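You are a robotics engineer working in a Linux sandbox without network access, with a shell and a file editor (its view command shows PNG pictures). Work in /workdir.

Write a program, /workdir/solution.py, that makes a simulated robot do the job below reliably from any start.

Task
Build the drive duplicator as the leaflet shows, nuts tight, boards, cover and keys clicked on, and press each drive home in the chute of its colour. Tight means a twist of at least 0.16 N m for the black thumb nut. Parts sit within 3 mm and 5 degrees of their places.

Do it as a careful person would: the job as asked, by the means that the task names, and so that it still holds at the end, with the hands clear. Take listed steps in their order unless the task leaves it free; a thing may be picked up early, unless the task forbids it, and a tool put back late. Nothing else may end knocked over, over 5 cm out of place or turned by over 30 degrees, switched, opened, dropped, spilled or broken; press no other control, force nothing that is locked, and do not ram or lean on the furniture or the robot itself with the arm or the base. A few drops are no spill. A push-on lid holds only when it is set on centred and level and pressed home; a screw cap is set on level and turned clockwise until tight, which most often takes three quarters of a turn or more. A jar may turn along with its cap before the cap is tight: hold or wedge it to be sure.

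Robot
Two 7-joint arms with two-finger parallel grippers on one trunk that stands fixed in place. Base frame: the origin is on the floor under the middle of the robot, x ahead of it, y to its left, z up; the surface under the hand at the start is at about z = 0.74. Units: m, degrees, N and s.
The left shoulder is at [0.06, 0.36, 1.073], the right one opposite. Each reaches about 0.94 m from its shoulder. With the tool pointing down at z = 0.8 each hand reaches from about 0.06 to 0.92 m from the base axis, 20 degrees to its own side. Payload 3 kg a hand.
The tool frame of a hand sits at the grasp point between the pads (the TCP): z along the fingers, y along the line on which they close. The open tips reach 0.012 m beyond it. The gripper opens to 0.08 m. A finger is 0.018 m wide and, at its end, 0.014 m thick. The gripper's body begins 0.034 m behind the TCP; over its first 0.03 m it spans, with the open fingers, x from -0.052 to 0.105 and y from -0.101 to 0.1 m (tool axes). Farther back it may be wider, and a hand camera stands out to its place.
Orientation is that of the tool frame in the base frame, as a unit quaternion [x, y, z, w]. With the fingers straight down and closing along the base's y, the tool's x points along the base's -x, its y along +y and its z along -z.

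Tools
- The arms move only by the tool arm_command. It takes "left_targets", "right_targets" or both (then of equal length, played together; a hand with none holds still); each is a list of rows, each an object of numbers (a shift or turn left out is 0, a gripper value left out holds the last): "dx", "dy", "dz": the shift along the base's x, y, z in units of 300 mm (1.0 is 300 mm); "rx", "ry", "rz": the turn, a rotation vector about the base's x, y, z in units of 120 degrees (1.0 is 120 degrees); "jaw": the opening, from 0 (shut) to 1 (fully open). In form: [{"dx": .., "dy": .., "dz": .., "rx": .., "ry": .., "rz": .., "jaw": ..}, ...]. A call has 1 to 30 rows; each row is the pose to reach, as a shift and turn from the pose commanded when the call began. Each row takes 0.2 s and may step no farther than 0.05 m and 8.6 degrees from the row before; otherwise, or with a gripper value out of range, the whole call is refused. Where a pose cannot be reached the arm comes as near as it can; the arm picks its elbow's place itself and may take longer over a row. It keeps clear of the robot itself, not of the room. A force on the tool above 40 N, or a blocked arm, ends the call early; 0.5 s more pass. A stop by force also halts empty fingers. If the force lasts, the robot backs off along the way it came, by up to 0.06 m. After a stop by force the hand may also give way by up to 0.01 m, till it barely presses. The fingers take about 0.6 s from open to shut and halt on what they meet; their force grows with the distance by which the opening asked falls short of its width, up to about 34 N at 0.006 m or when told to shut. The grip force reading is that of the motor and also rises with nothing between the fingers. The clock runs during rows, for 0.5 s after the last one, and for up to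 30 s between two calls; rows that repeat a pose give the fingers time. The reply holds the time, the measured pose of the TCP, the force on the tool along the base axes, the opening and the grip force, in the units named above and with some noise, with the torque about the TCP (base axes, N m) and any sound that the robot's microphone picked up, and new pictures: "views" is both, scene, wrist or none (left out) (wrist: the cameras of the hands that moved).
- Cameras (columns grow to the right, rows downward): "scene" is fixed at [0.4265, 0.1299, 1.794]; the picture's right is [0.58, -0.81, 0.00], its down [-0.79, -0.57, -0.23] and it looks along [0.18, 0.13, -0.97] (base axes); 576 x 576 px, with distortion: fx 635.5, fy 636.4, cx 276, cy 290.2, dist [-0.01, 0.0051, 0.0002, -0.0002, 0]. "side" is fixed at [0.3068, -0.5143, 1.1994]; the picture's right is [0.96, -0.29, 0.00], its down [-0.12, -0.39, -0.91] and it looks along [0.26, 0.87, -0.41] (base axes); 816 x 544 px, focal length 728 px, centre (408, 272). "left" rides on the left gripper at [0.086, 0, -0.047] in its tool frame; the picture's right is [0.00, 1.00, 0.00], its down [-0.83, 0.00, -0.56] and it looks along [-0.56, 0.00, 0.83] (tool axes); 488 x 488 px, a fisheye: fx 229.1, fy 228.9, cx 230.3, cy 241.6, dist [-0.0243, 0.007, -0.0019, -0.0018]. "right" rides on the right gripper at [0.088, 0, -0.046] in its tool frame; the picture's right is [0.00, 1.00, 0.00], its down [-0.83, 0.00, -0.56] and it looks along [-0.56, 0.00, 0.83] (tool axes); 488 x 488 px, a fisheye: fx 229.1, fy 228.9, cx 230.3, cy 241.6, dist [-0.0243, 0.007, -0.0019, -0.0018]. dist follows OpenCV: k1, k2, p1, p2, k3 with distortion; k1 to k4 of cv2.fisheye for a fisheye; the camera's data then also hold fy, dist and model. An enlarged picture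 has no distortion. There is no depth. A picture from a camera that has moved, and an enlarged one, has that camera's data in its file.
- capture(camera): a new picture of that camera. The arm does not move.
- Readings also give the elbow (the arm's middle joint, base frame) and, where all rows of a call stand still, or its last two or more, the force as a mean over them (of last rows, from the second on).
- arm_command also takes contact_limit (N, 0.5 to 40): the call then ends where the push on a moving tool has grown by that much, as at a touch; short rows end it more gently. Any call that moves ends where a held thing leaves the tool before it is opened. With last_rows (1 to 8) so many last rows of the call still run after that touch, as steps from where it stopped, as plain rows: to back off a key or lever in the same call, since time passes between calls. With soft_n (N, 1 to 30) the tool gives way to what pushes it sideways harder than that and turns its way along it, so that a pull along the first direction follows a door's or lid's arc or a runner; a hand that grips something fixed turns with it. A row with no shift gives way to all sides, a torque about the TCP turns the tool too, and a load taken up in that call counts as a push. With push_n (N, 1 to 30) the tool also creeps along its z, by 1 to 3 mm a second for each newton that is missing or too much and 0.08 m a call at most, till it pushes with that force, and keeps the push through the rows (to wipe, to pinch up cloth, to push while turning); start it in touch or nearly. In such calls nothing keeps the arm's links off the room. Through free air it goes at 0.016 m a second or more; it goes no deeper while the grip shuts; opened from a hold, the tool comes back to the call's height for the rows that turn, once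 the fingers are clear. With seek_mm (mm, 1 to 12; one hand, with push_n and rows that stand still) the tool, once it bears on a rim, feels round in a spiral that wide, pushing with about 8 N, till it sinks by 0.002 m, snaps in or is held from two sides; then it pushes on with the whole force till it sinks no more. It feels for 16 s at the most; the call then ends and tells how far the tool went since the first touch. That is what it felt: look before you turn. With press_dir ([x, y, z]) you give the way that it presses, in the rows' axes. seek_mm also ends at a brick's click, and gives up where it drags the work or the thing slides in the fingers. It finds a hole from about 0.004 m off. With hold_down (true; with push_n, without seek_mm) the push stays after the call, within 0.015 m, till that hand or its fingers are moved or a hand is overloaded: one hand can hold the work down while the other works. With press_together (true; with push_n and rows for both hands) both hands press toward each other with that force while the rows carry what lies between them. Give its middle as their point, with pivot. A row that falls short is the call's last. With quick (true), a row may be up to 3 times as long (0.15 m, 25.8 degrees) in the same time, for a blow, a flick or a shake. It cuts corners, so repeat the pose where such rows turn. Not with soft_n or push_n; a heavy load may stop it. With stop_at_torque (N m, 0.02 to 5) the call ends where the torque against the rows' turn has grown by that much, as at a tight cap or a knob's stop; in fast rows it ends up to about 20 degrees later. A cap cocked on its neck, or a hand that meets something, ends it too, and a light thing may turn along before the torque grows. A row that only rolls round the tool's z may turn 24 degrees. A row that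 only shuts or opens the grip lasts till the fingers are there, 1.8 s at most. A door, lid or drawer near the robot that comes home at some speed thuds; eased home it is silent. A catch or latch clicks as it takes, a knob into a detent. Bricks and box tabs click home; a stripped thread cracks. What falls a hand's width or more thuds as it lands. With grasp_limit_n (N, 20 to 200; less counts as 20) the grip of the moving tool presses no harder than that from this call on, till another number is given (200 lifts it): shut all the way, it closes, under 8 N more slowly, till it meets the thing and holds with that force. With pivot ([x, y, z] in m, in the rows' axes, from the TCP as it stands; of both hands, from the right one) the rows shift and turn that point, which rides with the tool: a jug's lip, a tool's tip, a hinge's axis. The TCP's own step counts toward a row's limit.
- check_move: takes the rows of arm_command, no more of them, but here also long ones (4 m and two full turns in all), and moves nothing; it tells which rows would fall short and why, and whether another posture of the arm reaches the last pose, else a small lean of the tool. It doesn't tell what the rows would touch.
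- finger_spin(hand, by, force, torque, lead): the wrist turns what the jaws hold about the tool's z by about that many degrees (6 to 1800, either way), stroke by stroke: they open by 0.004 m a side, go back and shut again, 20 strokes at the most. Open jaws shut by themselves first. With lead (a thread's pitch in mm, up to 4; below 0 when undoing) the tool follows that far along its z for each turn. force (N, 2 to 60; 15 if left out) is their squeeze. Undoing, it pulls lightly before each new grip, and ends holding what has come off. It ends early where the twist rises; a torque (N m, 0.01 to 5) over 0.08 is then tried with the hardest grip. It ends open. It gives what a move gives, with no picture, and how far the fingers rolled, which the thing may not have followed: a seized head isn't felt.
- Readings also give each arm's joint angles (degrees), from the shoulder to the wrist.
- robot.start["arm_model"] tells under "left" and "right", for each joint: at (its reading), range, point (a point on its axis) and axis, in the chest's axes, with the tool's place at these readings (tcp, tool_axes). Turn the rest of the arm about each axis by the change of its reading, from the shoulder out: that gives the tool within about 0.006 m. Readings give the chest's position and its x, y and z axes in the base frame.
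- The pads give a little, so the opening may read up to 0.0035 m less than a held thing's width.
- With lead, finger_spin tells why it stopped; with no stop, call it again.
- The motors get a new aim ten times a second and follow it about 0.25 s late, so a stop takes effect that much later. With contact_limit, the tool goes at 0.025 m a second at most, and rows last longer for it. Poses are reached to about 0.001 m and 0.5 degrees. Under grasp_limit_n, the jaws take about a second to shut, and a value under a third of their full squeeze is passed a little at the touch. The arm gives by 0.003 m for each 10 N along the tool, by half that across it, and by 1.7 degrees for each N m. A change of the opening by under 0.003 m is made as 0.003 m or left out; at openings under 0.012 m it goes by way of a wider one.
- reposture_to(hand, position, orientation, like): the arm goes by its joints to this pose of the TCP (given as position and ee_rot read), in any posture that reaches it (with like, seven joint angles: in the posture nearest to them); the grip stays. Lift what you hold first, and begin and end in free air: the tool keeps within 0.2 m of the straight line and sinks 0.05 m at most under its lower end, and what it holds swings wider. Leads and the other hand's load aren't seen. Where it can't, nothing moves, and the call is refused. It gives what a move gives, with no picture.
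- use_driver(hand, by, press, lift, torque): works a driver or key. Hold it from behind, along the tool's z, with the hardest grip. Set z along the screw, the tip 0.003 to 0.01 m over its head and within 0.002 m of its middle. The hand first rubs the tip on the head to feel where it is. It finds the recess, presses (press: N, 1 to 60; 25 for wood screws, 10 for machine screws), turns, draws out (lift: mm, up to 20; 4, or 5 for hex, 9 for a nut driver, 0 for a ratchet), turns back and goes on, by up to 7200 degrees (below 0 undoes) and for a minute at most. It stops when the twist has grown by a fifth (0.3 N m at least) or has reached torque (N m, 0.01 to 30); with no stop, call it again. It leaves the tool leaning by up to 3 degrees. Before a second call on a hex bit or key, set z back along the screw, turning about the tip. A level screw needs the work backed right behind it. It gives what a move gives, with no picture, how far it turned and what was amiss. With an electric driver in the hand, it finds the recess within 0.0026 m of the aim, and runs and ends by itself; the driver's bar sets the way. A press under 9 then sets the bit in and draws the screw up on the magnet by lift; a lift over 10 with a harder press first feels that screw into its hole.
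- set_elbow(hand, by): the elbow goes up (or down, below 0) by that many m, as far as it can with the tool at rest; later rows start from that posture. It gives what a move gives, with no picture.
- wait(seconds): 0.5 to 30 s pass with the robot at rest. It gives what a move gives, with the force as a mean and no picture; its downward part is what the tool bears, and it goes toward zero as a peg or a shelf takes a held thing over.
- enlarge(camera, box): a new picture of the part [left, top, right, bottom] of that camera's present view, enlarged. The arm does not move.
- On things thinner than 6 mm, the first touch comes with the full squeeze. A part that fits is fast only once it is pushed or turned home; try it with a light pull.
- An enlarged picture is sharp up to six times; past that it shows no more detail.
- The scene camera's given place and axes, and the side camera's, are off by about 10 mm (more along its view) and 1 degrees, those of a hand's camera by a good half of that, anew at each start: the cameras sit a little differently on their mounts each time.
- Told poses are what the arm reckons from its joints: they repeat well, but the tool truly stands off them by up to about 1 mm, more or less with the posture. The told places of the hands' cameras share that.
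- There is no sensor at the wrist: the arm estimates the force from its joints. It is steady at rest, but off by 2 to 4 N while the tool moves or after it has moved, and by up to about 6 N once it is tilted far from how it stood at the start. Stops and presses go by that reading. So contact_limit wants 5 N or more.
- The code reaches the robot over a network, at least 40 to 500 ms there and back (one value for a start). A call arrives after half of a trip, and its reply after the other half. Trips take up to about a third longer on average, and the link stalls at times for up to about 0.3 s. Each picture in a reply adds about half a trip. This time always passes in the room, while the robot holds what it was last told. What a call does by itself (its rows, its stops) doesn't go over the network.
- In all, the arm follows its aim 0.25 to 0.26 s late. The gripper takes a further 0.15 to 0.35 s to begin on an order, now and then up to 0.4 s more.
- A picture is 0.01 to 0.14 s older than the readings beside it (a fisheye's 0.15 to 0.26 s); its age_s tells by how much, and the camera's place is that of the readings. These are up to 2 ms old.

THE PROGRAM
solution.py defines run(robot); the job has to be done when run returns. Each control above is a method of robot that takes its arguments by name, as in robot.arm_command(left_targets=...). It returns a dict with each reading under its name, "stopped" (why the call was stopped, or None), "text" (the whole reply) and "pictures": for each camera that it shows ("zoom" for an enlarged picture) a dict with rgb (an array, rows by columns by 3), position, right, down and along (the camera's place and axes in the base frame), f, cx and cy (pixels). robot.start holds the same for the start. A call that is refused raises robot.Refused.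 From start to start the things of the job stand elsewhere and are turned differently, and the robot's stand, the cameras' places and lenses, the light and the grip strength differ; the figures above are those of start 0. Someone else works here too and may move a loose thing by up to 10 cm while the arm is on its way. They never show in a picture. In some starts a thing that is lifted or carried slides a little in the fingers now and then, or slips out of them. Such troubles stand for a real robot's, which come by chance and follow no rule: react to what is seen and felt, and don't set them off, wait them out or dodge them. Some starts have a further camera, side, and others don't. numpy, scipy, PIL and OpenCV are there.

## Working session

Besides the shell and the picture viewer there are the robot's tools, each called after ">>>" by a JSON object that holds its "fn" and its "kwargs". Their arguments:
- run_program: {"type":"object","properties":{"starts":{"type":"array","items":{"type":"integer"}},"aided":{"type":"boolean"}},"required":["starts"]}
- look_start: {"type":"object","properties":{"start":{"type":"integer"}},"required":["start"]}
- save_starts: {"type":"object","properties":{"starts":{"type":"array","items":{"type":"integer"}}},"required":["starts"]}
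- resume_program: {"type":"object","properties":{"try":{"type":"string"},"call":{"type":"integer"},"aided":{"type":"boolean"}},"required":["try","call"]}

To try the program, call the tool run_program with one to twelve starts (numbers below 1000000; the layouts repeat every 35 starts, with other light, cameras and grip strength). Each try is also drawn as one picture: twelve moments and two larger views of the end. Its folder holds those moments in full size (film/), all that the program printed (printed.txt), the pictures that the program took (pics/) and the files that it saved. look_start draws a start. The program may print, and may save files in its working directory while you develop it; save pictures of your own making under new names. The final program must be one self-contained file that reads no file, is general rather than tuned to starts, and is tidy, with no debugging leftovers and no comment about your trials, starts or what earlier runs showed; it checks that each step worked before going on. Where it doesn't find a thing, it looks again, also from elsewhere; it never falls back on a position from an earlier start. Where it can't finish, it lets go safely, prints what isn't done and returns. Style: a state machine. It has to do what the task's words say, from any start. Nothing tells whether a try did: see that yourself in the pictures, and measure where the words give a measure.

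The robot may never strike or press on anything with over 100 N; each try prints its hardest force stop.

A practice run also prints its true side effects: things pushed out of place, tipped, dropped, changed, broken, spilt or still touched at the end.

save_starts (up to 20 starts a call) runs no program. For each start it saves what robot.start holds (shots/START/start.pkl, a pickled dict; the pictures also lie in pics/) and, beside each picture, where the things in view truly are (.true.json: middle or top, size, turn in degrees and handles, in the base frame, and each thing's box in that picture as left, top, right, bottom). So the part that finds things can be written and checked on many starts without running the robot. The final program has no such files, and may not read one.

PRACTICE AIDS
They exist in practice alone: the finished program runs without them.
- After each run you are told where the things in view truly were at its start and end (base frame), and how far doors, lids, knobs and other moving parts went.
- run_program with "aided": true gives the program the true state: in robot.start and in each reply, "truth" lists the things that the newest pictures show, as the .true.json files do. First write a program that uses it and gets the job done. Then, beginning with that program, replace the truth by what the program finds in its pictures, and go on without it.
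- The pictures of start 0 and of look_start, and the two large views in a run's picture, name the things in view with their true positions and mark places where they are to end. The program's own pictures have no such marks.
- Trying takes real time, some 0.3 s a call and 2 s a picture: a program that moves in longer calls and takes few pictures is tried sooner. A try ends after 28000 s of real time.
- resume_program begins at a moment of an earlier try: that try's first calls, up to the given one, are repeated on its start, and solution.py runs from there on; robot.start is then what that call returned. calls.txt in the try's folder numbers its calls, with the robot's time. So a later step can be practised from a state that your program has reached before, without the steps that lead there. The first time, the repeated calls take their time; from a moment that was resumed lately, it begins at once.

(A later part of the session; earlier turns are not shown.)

```bash
cd /workdir && ls dev src runs | head -150 && wc -l src/*.py
```

```text
dev:
B2.pkl
B4.pkl
E1.pkl
E8.pkl
al.py
b1.py
b2.py
b3.py
b4.py
build.py
bundle.py
cache
cal0.py
cal_13_0.pkl
cal_13_1.pkl
cal_13_10.pkl
cal_13_12.pkl
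cal_13_15.pkl
cal_13_22.pkl
cal_13_26.pkl
cal_13_31.pkl
cal_13_33.pkl
cal_13_4.pkl
clampyaw.py
dr.py
ds.py
e0.py
e1.py
e10.py
e11.py
e12.py
e13.py
e2.py
e3.py
e4.py
e5.py
e6.py
e7.py
e8.py
e9.py
exp_lib.py
feas.py
feas2.py
found13.pkl
hooks.py
ld.py
lg.sh
m1.py
models.py
mont.py
show.py
sm.sh
spins.py
stat.py
sub.py
sv.py
t1.py
t10.py
t11.py
t12.py
t13.py
t14.py
t15.py
t16.py
t17.py
t18.py
t19.py
t2.py
t20.py
t21.py
t22.py
t3.py
t30.py
t31.py
t32.py
t33.py
t34.py
t4.py
t40.py
t41.py
t42.py
t43.py
t44.py
t45.py
t46.py
t47.py
t48.py
t49.py
t5.py
t50.py
t51.py
t52.py
t53.py
t54.py
t55.py
t6.py
t7.py
t8.py
t9.py
truth.py
tune.py

runs:
003_start1
004_start1
005_start1
006_start1
007_start22
008_start14
008_start15
008_start22
009_start14
010_start0
011_start0
011_start33
011_start5
012_start0
013_start0
013_start1
013_start10
013_start12
013_start15
013_start22
013_start26
013_start31
013_start33
013_start4
014_start15
014_start22
015_start0
015_start1
015_start12
015_start15
015_start22
015_start26
015_start31
015_start4
016_start1
017_start0
017_start1
018_start0
018_start1
019_start0
019_start1
019_start2
019_start3
019_start4
019_start5
019_start6
   164 src/a_core.py
   161 src/b_shape.py
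   315 src/c_parts.py
   171 src/d_fit.py
    78 src/e_arm.py
   201 src/f_plan.py
   170 src/g_hand.py
   309 src/h_find.py
   360 src/i_cell.py
   377 src/j_job.py
  2306 total
```

```bash
cd /workdir && cat dev/e0.py dev/build.py dev/sm.sh dev/lg.sh && cat dev/hooks.py && df -h /workdir | tail -1
```

```text
import sys,glob
parts=sorted(glob.glob('/workdir/src/*.py'))
if len(sys.argv)>1:
    parts=parts+['/workdir/dev/hooks.py']+[a for a in sys.argv[1:] if a.endswith('.py')]
open('/workdir/solution.py','w').write('\n\n'.join(open(p).read().strip('\n')+'\n' for p in parts))
#!/bin/bash
# usage: sm.sh run start : one line per move and trouble
f=/workdir/runs/$(printf %03d $1)_start$2/log.txt
grep -E "^==|^!!|TROUBLE|passed its limit|blocked|REFUSED" $f | sed -E "s/ +/ /g; s/\[ /[/g; s/ \]/]/g; s/ z \[[^]]*\]//; s/ call .* pic/ p/; s/ t [0-9]+$//; s/ askew 0//; s/ -> /:/; s/ (board|bar)//g; s/thumb //g" | cut -c1-${3:-110}
#!/bin/bash
# usage: lg.sh run start [from-pattern] [n]
f=$(ls -d /workdir/runs/$(printf %03d $1)_start$2)/log.txt
sed -n "/${3:-==}/,\$p" $f | grep -v -E "repo  .*g[0-9]+ $" | sed -E "s/'contact_limit': 7.0/cl/; s/, 'press_dir': \[0, 0, -1\]//; s/ +/ /g; s/\[ /[/g; s/ \]/]/g" | sed -E "s, STOP: stopped in row [0-9]+ .[a-z]+ hand.: the force on the tool chan.*, CONTACT,; s,true-est,te,g" | head -${4:-60} | cut -c1-${5:-260}

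import pickle, time, os
NAMES={'duplicator base':BASE,'orange drive chute':ORANGE_CHUTE,'teal drive chute':TEAL_CHUTE,'clamp bar':CLAMP,'connector board':CONNECTOR,'target drive':ORANGE_DRIVE,'source drive':TEAL_DRIVE,'black thumb nut':NUT,'switch board':SWITCH,'display module':DISPLAY,'switch cover':COVER,'white key cap':WHITE_KEY,'red key cap':RED_KEY,'yellow key cap':YELLOW_KEY}
def things_of(tr): return [Thing(NAMES[t['name']],pose([*t['centre'][:2],t['foot_top_z'][0]],rot_z(t['yaw']))) for t in tr if t['name'] in NAMES]
class DEV:
    n=0; calls=0; tag='x'; truth={}; log=open('log.txt','w'); t0=time.time(); seen=[]; keep=True; survey=True; all={}
def note(*a):
    print(*[np.round(x,2) if isinstance(x,np.ndarray) else ('%.2f'%x if isinstance(x,float) else x) for x in a],file=DEV.log,flush=True)
def extra(r):
    return ' | '.join(l for l in r['text'].split('\n') if l.strip() and not l.startswith(('left_','right_','chest','clock','left joints','right joints','stops so','hardest','stopped in')))
_call=Hand.call
def call(self,control,**a):
    try: r=_call(self,control,**a)
    except Trouble as e:
        note('   REFUSED',control,str(e)[:200]); raise
    DEV.calls+=1
    if 'truth' in r:
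        DEV.seen=r['truth']; DEV.all.update({(t['name'],round(t['centre'][0]*20),round(t['centre'][1]*20)):t for t in DEV.seen})
    if control not in('enlarge','capture','wait') and (DEV.tag!='tighten' or extra(r) or r['stopped']):
        o={k:v for k,v in a.items() if k not in('hand','position','orientation','like') and 'targets' not in k}
        note('   #%d %.1f %s %s'%(DEV.calls,r['clock'],self.name[0],control[:4]),o or '',np.round(self.pose[:3,3]*1000,1),'F',np.round(self.read('ft_force'),1),'w%.1f'%(self.width*1000),'g%.0f'%self.read('gripper_force'),extra(r)[:400],*(['STOP:',r['stopped'][:90]] if r['stopped'] else []))
    return r
Hand.call=call
_view=Hand.view
def view(self,picture):
    v=_view(self,picture); v.n=DEV.n
    if DEV.keep and (DEV.tag!='survey' or DEV.survey):
        pic=dict(picture); pic['rgb']=cv2.imencode('.webp',np.ascontiguousarray(pic['rgb']),[cv2.IMWRITE_WEBP_QUALITY,101 if DEV.keep=='exact' else 97])[1]
        pickle.dump(dict(tag=DEV.tag,cam=self.name,pic=pic,fix=self.fix,tool=v.tool,w=self.width,truth=DEV.seen,screens=[(s is PALM,T,g) for s,T,g in v.screens]),open('p%03d_%s.pkl'%(DEV.n,DEV.tag),'wb'))
    DEV.n+=1
    return v
Hand.view=view

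def true_pose(kind,T):
    c=[t for t in DEV.seen if NAMES.get(t['name']) is kind.part]
    if not c: return None
    m=apply(T,kind.shape.middle); t=min(c,key=lambda t:np.linalg.norm(np.subtract(t['centre'],m)))
    d=(np.r_[t['centre'][:2],t['foot_top_z'][0]]-np.r_[m[:2],T[2,3]])/MM
    y=0. if kind.round else min((wrap(t['yaw']-yaw_of(T)+u) for u in kind.turns),key=abs)
    return 'true-est %s y%.1f foot%.1f'%(np.round(d,1),y,(t['foot_top_z'][0]-TABLE)/MM)
def report(self,what,T,*a):
    note(' ',what,*a,true_pose(self.plan.thing.kind,T) or '',*(['base',true_pose(BASE,self.cell.base.T)] if what=='align' else []))
Job.report=report
def _wrap(name):
    f=getattr(Job,name)
    def g(self,*a):
        DEV.tag=name
        if name=='sight':
            p=self.plan; note('==',form(p.thing.kind),'->',self.seat.name if self.seat else 'spot',p.hand.name,'cost',float(p.cost),'w',p.grip.width*1e3,'at',(p.grip.T[:3,3]/MM).round(0),'z',p.grip.T[:3,2],'askew',round(angle_between(p.grip.T,p.grip.first)),'call',DEV.calls,'pic',DEV.n,'t %.0f'%(time.time()-DEV.t0))
        try: return f(self,*a)
        except Trouble as e:
            note('!! TROUBLE in',name,':',e); raise
        except Exception as e:
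            import traceback; note('!! EXCEPTION in',name,':',repr(e),traceback.format_exc()); raise
    g.__name__=name
    setattr(Job,name,g)
for _n in ('survey','choose','sight','pick','carry','set_down','align','insert','tighten','inspect','press','recover','put_aside','let_go','seat_part','review','finish','resurvey'):
    if hasattr(Job,_n): _wrap(_n)

import hashlib
KINDS={k.name:k for k in NAMES.values()}
def cache_file(st):
    return '/workdir/dev/cache/%s.pkl'%hashlib.md5(repr(np.round(np.r_[st['left_position'],st['right_position'],st['pictures']['scene']['position']],3).tolist()).encode()).hexdigest()[:10]
def cached_survey():
    _survey=Cell.survey
    def survey(self):
        st=self.hands[0].robot.start
        f=cache_file(st)
        if not os.path.exists(f):
            _survey(self)
            pickle.dump(dict(things=[(t.kind.name,t.T) for t in [self.base]+self.things],clutter=self.clutter,wall=self.wall,hands=[(h.fix,h.grey) for h in self.hands]),open(f,'wb'))
            return
        C=pickle.load(open(f,'rb')); self.base,*self.things=[Thing(KINDS[n],T) for n,T in C['things']]
        self.clutter,self.wall,self.surveyed=C['clutter'],C['wall'],True
        for h,(h.fix,h.grey) in zip(self.hands,C['hands']): pass
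    Cell.survey=survey
def in_base(kind,T):
    b=[t for t in DEV.seen if 'base' in t['name']]; c=[t for t in DEV.seen if NAMES.get(t['name']) is kind.part]
    if not b or not c: return ''
    t=min(c,key=lambda t:np.linalg.norm(np.subtract(t['centre'],T[:3,3]))); B=pose([*b[0]['centre'][:2],TABLE],rot_z(b[0]['yaw']))
    return 'inB %s y%.1f'%(np.round(apply(inv(B),[*t['centre'][:2],t['foot_top_z'][0]])/MM,1),wrap(t['yaw']-b[0]['yaw']))
def report(self,what,T,*a):
    k=self.thing.kind
    note(' ',what,*a,true_pose(k,T) or '',*(['base',true_pose(BASE,self.cell.base.T)] if what in('align','spin') else [in_base(k,T)] if what!='sight' else []))
Job.report=report

def spin(self,turned,stroke,held,tw,lag,end):
    more=[]
    if turned>2040:
        DEV.seen=self.hand.call("enlarge",camera=self.hand.name,box=[130,200,330,400]).get("truth",[])
        more=[[t["yaw"] for t in DEV.seen if "base" in t["name"]],[(t["yaw"],t["foot_top_z"][0]) for t in DEV.seen if ("nut" in t["name"] or "clamp" in t["name"]) and np.linalg.norm(np.subtract(t["centre"],end[:3,3]))<0.03]]
    note('  spin',turned,stroke,'held',float(held),'tw %.3f'%tw,'lag',float(lag),*more)
Job.spin=spin
_recover=Job.recover
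def recover(self):
    k=self.thing.kind.part if self.thing else None; DEV.all={}
    try: return _recover(self)
    finally:
        note('!! after recover:',[(t['name'],[round(c*1000) for c in t['centre']],t['yaw'],t['tilt']) for t in DEV.all.values() if NAMES.get(t['name']) is k or t['tilt']>3],'missing',[m.name for m in self.cell.missing()] if self.cell.base else '')
recover.__name__='recover'; Job.recover=recover

def form(k): return k.name+('' if k not in LIES else '/L%d'%[l for l in LIES if l.part is k.part].index(k))
_examine=Cell.examine
def examine(self,thing):
    tag=DEV.tag; DEV.tag='examine'; was=(form(thing.kind),(thing.T[:2,3]*1e3).round(0),DEV.n); t0=time.time(); ok=_examine(self,thing); DEV.tag=tag
    t=[t for t in DEV.seen if NAMES.get(t['name']) is thing.kind.part and np.linalg.norm(np.subtract(t['centre'][:2],thing.T[:2,3]))<0.04]
    note('!! examine',*was,'->',ok,form(thing.kind),'z%.1f t%.0f y%.0f'%((thing.T[2,3]-TABLE)*1e3,math.degrees(math.acos(min(1,thing.T[2,2]))),yaw_of(thing.T)),'P'*thing.perched,'true',[(x['tilt'],x['yaw'],round((x['centre'][2]-TABLE)*1e3)) for x in t],'%.0fs'%(time.time()-t0))
    return ok
Cell.examine=examine
/dev/vda        252G  7.1G   75G   9% /
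```

```bash
cd /workdir && cat src/j_job.py
```

```text
# ---------------------------------------------------------------- the job, state by state

PUSHES = (28.0, 35.0)
ON_TABLE = (6, 6, 1.0, 0.2, 0.2, 6)
MOST_SETBACKS = 10
SWING, RUN_DOWN, TIGHT = 66, 32, 0.17


def measure(views, shape, T, screens, reach):
    """The pose of a shape that rests within reach mm of T, and its share of edges found."""
    poses = [T @ place(yaw=yaw) for yaw in np.arange(-(reach // 3), reach // 3 + 1) * 1.5]
    poses = sweep(views, shape, poses, lattice(np.eye(3)[:2], reach, 0.8), screens, 2)
    return best_fit(views, shape, poses, (6, 6, 1.5, 2, 2, 6) if shape is DRIVE else ON_TABLE, screens=screens)


def along_sight(view, shape, T, wanted, normal=None):
    """The pose T, shifted along the line of sight to where it is nearest to the pose wanted (in the direction normal).

    One camera tells a small part's distance only roughly. If T is far from wanted, it stays as it is."""
    middle = apply(T, shape.middle)
    sight, miss = unit(middle - view.T[:3, 3]), apply(wanted, shape.middle) - middle
    normal, leeway = (sight, 1.5 * MM) if normal is None else (normal, 5 * MM)
    shift = sight * (miss @ normal) / (sight @ normal)
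    return shifted(T, shift) if np.linalg.norm(shift) < 5 * MM and np.linalg.norm(miss - shift) < leeway else T


def measure_askew(hand, views):
    """Finds how far a part that was gripped askew has lined up with the pads. Gives its share of edges found."""
    shape, grip, tool = hand.thing.kind.shape, hand.grip, views[0].tool
    holds = [hand.hold] + [inv(blend(grip.first, grip.T, share)) for share in np.linspace(0, 1, 13)]
    poses = sweep(views, shape, [tool @ hold for hold in holds], lattice(tool[:3, :2].T, 4, 0.8))
    T, support = best_fit(views, shape, poses, (2, 2, 2, 2, 2, 2))
    hand.hold = inv(tool) @ T
    return support


def measure_hold(hand, views, screens=()):
    """Finds how the part sits in the fingers: as before, unless it has slid. Gives its share of edges found."""
    shape, tool = hand.thing.kind.shape, views[0].tool
    pads, own = tool @ place(z=7), place(z=-7) @ hand.hold
    sights = [(view, shape, lambda x, _: pads @ twist(x) @ own) for view in views]
    across, upright = tool[:3, :2].T, [tool[:3, 0], UP]
    fine = np.linspace(-3, 3, 1 + 2 * math.ceil(np.linalg.norm(own[:3, 3]) / 0.02))

    def fits(x, tilts, shifts, spread):
        poses = sweep(views, shape, [pads @ twist(x) @ pose(R=rot_y(tilt)) @ own for tilt in tilts], shifts, screens)
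        return [adjust(sights, untwist(inv(pads) @ T @ inv(own)), spread, (1.2, 0.8, 0.5, 0.4), screens) for T in poses]

    def best(found):
        return max(found, key=lambda fitted: fitted[1] - np.abs(fitted[0]) @ (0.01, 0.03, 0.015, 0.01, 0.005, 0.01))

    x, support = best(fits(np.zeros(6), fine, lattice(across, 2.5, 0.5), (2, 1, 0.25, 1, 2, 2)))
    if support < 0.75 or abs(x[0]) > 2 or shape is DRIVE:
        loose = (2, 1, 5, 2, 10, 3)
        found = [(x, support + 0.03)] + fits(np.zeros(6), range(-24, 25, 3), lattice(upright, 7, 0.7), loose)
        for _ in range(2):
            found += fits(best(found)[0], fine, lattice(upright, 3, 0.5), loose)
        x, support = best(found)
    hand.hold = inv(tool) @ along_sight(views[0], shape, pads @ twist(x) @ own, pads @ own)
    return support


class Job:
    """The state machine. Each state is a method that gives the next one; a Trouble leads to recover."""

    def __init__(self, robot):
        self.cell = Cell(robot)
        self.plan, self.seat, self.hand, self.thing = None, None, None, None
        self.setbacks, self.trouble, self.attempts, self.faults = 0, None, 0, []

    def run(self):
        state = self.survey
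        while state and self.setbacks <= MOST_SETBACKS + 3:
            try:
                state = state()
            except (Trouble, ArithmeticError, LookupError, ValueError, cv2.error) as trouble:
                self.setbacks += 1
                self.trouble = trouble if self.setbacks <= MOST_SETBACKS + 1 else self.trouble
                state = self.recover
        if state:
            self.let_go()
        for fault in self.faults:
            print("Not right:", fault)
        if self.open_seats():
            print("Stopped:", self.trouble)
            print("Not done:", ", ".join(seat.name for step in self.open_seats() for seat in step))

    # ---- helpers

    def open_seats(self):
        filled = [thing.seat for thing in self.cell.seated()]
        return [step for step in ([seat for seat in step if seat not in filled] for step in LEAFLET) if step]

    def home(self):
        """The pose that the part has when it is right home."""
        seat = self.cell.base.T @ self.seat.T
        return min((seat @ place(yaw=turn) for turn in self.seat.kind.turns),
                   key=lambda T: angle_between(T, self.plan.goal))

    def height(self):
        """How far the part in the hand is above the place to which it should slide freely."""
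        return (self.hand.pose @ self.hand.hold - self.home())[2, 3] - self.seat.rest

    def release(self, gap):
        hand = self.hand
        hand.move(max(hand.width, hand.grip.width) + gap, rest=1)
        hand.thing = None
        hand.move(hand.aim @ place(z=-4), step=4 * MM)
        hand.lift(HOVER)

    def look_at_load(self):
        hand = self.hand
        hand.settle()
        if hand.width < hand.grip.width - 2.5 * MM:
            raise Trouble(f"the {self.thing.kind.name} has slipped out of the fingers")
        return hand.look(apply(hand.pose @ hand.hold, self.thing.kind.shape.corners), 10 * MM)

    def look_at_base(self, assembly):
        near = apply(self.cell.base.T, assembly.point)
        return self.hand.look(near[np.linalg.norm((near - self.home()[:3, 3])[:, :2], axis=1) < 0.11], 5 * MM)

    def find_base(self, views, assembly, screens):
        """Corrects the base's pose from these pictures. Gives its share of edges found."""
        for reach, enough in ((4, 0.6), (15, 0.48)):
            T, support = measure(views, assembly, grounded(assembly, self.cell.base.T), screens, reach)
            if support > enough:
                self.cell.move_base(T)
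                self.hand.levels.append(T[2, 3])
                break
        return support

    def mend(self, fault):
        """A part that is not right gets picked up and fitted anew, unless it is fast. Then the fault is only noted."""
        if not (self.hand.clicks or self.thing.kind is NUT or self.thing.kind.shape is DRIVE):
            raise Trouble(fault)
        self.faults.append(fault)
        return self.accept

    # ---- states

    def survey(self):
        self.cell.survey()
        return self.choose

    def choose(self):
        """Picks the next move from the leaflet's first open step."""
        self.hand, self.thing, self.attempts = None, None, 0
        if not self.open_seats() or self.setbacks > MOST_SETBACKS:
            return self.finish
        seats = self.open_seats()[0]
        self.plan, self.seat = self.cell.plan(seats)
        if not self.plan:
            for thing in self.cell.wanted(seats):
                self.cell.things.remove(thing)
            raise Trouble(f"no way was found to fit the {seats[0].name}")
        self.hand, self.thing = self.plan.hand, self.plan.thing
        return self.sight

    def sight(self):
        """Looks at the part from just above it."""
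        plan, hand, thing = self.plan, self.hand, self.thing
        shape, screens = thing.kind.shape, self.cell.screens(thing)
        self.cell.go_over(hand, shifted(plan.start @ plan.grip.first, HOVER * UP), plan.first)
        hand.move(plan.grip.opening, rest=1)
        views = hand.look(apply(thing.T, shape.corners), 12 * MM)
        T, support = measure(views, shape, thing.T if thing.perched else grounded(shape, thing.T), screens, 12)
        self.report("sight", T, support, likeness(views, thing.kind, T))
        if support < 0.5:
            raise Trouble(f"the {thing.kind.name} is not where it was")
        if shape is not DRIVE:
            level = thing.T[2, 3] if thing.perched else np.median(hand.levels)
            T = along_sight(views[0], shape, T, shifted(T, (level - T[2, 3]) * UP), UP)
        if thing.kind.round:
            T = pose(T[:3, 3], thing.T[:3, :3])
        self.report("level", T)
        plan.start, thing.T = T @ inv(thing.T) @ plan.start, T
        return self.pick

    def pick(self):
        hand, thing, grip = self.hand, self.thing, self.plan.grip
        goal = self.plan.start @ grip.first
        if hand.descend(goal, thing.T[:3, 2]) and hand.pose[2, 3] > goal[2, 3] + 1.5 * MM:
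            raise Trouble(f"the fingers met something on their way down to the {thing.kind.name}")
        hand.move(0, rest=1)
        if not max(0.5 * MM, grip.width - 4 * MM) < hand.width < grip.widest + 2 * MM:
            raise Trouble(f"the fingers did not get hold of the {thing.kind.name}")
        hand.thing, hand.grip, hand.hold, thing.perched = thing, grip, inv(grip.T), False
        if hand.lift(HOVER):
            raise Trouble(f"the {thing.kind.name} did not come up")
        if grip.askew:
            own = measure_askew(hand, self.look_at_load())
            self.report("gauge", hand.pose @ hand.hold, own, untwist(hand.hold @ hand.grip.T))
        return self.carry

    def carry(self):
        plan = self.plan
        self.cell.go_over(self.hand, shifted(plan.goal @ inv(self.hand.hold), plan.rise * UP), plan.last)
        return self.align if self.seat else self.set_down

    def set_down(self):
        """Puts the part on a free spot, from where it can be gripped anew."""
        hand, goal = self.hand, self.plan.goal
        own = measure_hold(hand, self.look_at_load())
        self.report("down", hand.pose @ hand.hold, own, untwist(hand.hold @ hand.grip.T))
        hand.descend(shifted(goal @ inv(hand.hold), -2 * MM * UP))
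        self.thing.T, self.thing.relays = goal, self.thing.relays + 1
        self.release(10 * MM)
        if self.thing.kind in LIES:
            raise Trouble(f"the {self.thing.kind.name} had fallen over")
        return self.choose

    def align(self):
        """Brings the part over its seat, seeing both in the same pictures."""
        hand, shape, assembly = self.hand, self.thing.kind.shape, self.cell.assembly()
        for _ in range(4):
            views = self.look_at_load() + self.look_at_base(assembly)
            own = measure_hold(hand, views, [(assembly, self.cell.base.T, 0)])
            held = views[0].tool @ hand.hold
            support = self.find_base(views, assembly, [(shape, held, MM)])
            self.report("align", held, own, support, untwist(hand.hold @ hand.grip.T))
            if own < 0.4:
                raise Trouble(f"the {self.thing.kind.name} does not sit right in the fingers")
            if support < 0.48:
                raise Trouble("the base is not where it was")
            over = shifted(self.home(), (self.seat.entry + 5 * MM) * UP)
            if hand.descend(over @ inv(hand.hold)):
                hand.lift(8 * MM)
            elif np.linalg.norm((over - held)[:3, 3] * (1, 1, 0.05)) < 2 * MM and angle_between(over, held) < 2:
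                break
        return self.insert

    def insert(self):
        """Lowers the part into its seat. If it comes to bear too high, it is aligned anew, then felt into place."""
        hand, seat = self.hand, self.seat
        hand.clicks, self.attempts = 0, self.attempts + 1
        hand.descend(shifted(self.home() @ inv(hand.hold), (seat.rest - 2 * MM) * UP))
        hand.settle()
        self.report("touch", hand.pose @ hand.hold, self.height() / MM)
        leeway = 8 * MM if seat.kind.shape is DRIVE else 2.5 * MM
        if self.height() > leeway and seat.kind.shape is not DRIVE and self.attempts > (seat.kind is COVER):
            hand.feel()
            self.report("seek", hand.pose @ hand.hold, self.height() / MM)
        if self.height() < leeway:
            return self.tighten if seat.kind is NUT else self.seat_part
        hand.lift(max(5 * MM, seat.entry - seat.rest + 8 * MM - self.height()))
        if self.attempts > 2:
            raise Trouble(f"the {seat.name} did not go into its place")
        return self.align

    def seat_part(self):
        """Clicks the part on if the fingers hold it near its middle, and lets go."""
        hand, kind = self.hand, self.thing.kind
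        if kind.presses and kind.shape is not DRIVE and abs(hand.grip.T[0, 3]) < 0.04:
            hand.push(PUSHES[0])
            self.report("push", hand.pose @ hand.hold, self.height() / MM)
        self.thing.T, self.thing.perched = self.home(), True
        self.release(RELEASE + MM)
        return self.press if kind.presses and not hand.clicks else self.inspect

    def press(self):
        """Presses on the part's middle with the fingertips until it clicks."""
        thing = self.thing
        ways = self.cell.approaches(thing, shifted(thing.T, self.seat.rest * UP), 20 * MM, grips=thing.kind.presses)
        plan = cheapest(thing, ways, ways)
        if not plan:
            raise Trouble(f"no way was found to press the {self.seat.name} home")
        hand, goal = plan.hand, plan.goal @ plan.grip.T
        self.cell.go_over(hand, shifted(goal, 20 * MM * UP), plan.last)
        self.hand, hand.clicks = hand, 0
        hand.move(plan.grip.width, rest=1)
        for force in PUSHES:
            if not hand.clicks:
                hand.descend(shifted(goal, -8 * MM * UP))
                hand.settle()
                self.report("tips", thing.T, (hand.pose - goal)[2, 3] / MM)
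                hand.push(force)
                self.report("press", thing.T, (hand.pose - goal)[2, 3] / MM)
                hand.move(shifted(goal, 8 * MM * UP))
        hand.lift(HOVER)
        hand.move(OPEN / 2)
        return self.inspect if hand.clicks else self.mend(f"the {self.seat.name} did not click home")

    def tighten(self):
        """Runs the nut down in strokes that keep the fingers off the chutes, the last ones short, until it is tight.

        On a tight nut the fingers slip from rib to rib, so only some strokes end at the full twist."""
        hand, seat = self.hand, self.seat
        end, loose = shifted(hand.aim @ place(yaw=SWING / 2), -5 * MM * UP), hand.grip.width + 5 * MM
        hand.move(shifted(end, 5 * MM * UP), loose, turn=10)
        hand.thing, self.thing.T, twists, lag = None, self.home(), [], 0
        for _ in range(RUN_DOWN):
            hand.twist(end, SWING, loose)
        while len(twists) < 4 or np.sum(np.array(twists) > TIGHT) < 2:
            if len(twists) > 20:
                self.faults.append(f"the {seat.name} did not come tight")
                break
            twists.append(hand.twist(end @ place(yaw=-lag), 36, loose))
            lag = (lag + 7.5 * (twists[-1] < TIGHT)) % 22.5
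            self.spin(2112 + 36 * len(twists), 36, 0, twists[-1], 0, end)
        hand.move(end @ place(yaw=-SWING / 2), turn=17)
        hand.lift(HOVER)
        return self.inspect

    def inspect(self):
        """Sees whether the part sits in its place, if need be from other sides too."""
        cell, thing, hand = self.cell, self.thing, self.hand
        shape, rest = thing.kind.shape, cell.assembly()
        for attempt in range(3):
            hand.settle()
            views = hand.look(apply(thing.T, shape.corners), 12 * MM) + self.look_at_base(rest)
            self.find_base(views, rest, [(shape, thing.T, MM)])
            T, support = fit(views, shape, self.home(), (3, 3, 3, 2, 2, 3), screens=[(rest, cell.base.T, 0)])
            self.report("inspect", T, support, untwist(inv(self.home()) @ T))
            if support > 0.5 and alike(thing.kind, T, self.home(), 2.8 * MM, 4.5):
                return self.accept
            postures = cell.viewpoints(hand, apply(thing.T, shape.high * UP), 0.2, -15, 0)
            if postures and attempt < 2:
                cell.travel(hand, postures[attempt * len(postures) // 2])
        return self.mend(f"the {self.seat.name} does not sit in its place")

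    def accept(self):
        self.thing.T, self.thing.seat, self.setbacks = self.home(), self.seat, 0
        return self.choose

    def recover(self):
        """Gets the hands clear, looks at the table anew, and puts down what is held."""
        cell = self.cell
        if not cell.surveyed:
            return self.survey
        if self.hand:
            cell.mishaps.append(self.hand.pose)
        for hand in cell.hands:
            hand.settle()
            hand.aim = hand.pose
            if hand.thing and hand.width < hand.grip.width - 2.5 * MM:
                hand.thing = None
            if hand.pose[2, 3] < TABLE + 0.25:
                if not hand.thing and hand.jaw < hand.width - MM:
                    hand.move(hand.width + 6 * MM, rest=1)
                hand.lift(HOVER)
        thing = self.thing
        if thing in cell.loose() and not (thing.perched and cell.examine(thing)):
            cell.things.remove(thing)
        cell.refresh((self.hand.pose if self.hand else cell.base.T)[:2, 3])
        return self.put_aside if self.hand and self.hand.thing else self.choose

    def put_aside(self):
        hand, thing = self.hand, self.thing
        for places in self.cell.free_places(thing):
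            way = Approach(hand, [hand.grip], places, self.cell.obstacles(thing), 20 * MM, False, [])
            self.plan, self.seat = cheapest(thing, [way], [way]), None
            if self.plan:
                return self.carry
        raise Trouble(f"no room was found to put the {thing.kind.name} down")

    def let_go(self):
        """The last resort: sets down what is held right where the hand is, and draws the hands up."""
        for hand in self.cell.hands:
            with contextlib.suppress(Trouble):
                if hand.thing:
                    hand.lift(TABLE - (hand.pose @ hand.hold)[2, 3], contact_limit=TOUCH)
                hand.move(hand.width + 8 * MM, rest=1)
                hand.lift(max(0, TABLE + 0.25 - hand.pose[2, 3]))

    def finish(self):
        for hand in self.cell.hands:
            self.cell.park(hand)

    def report(self, *what):
        pass

    def spin(self, *what):
        pass


def run(robot):
    Job(robot).run()
```

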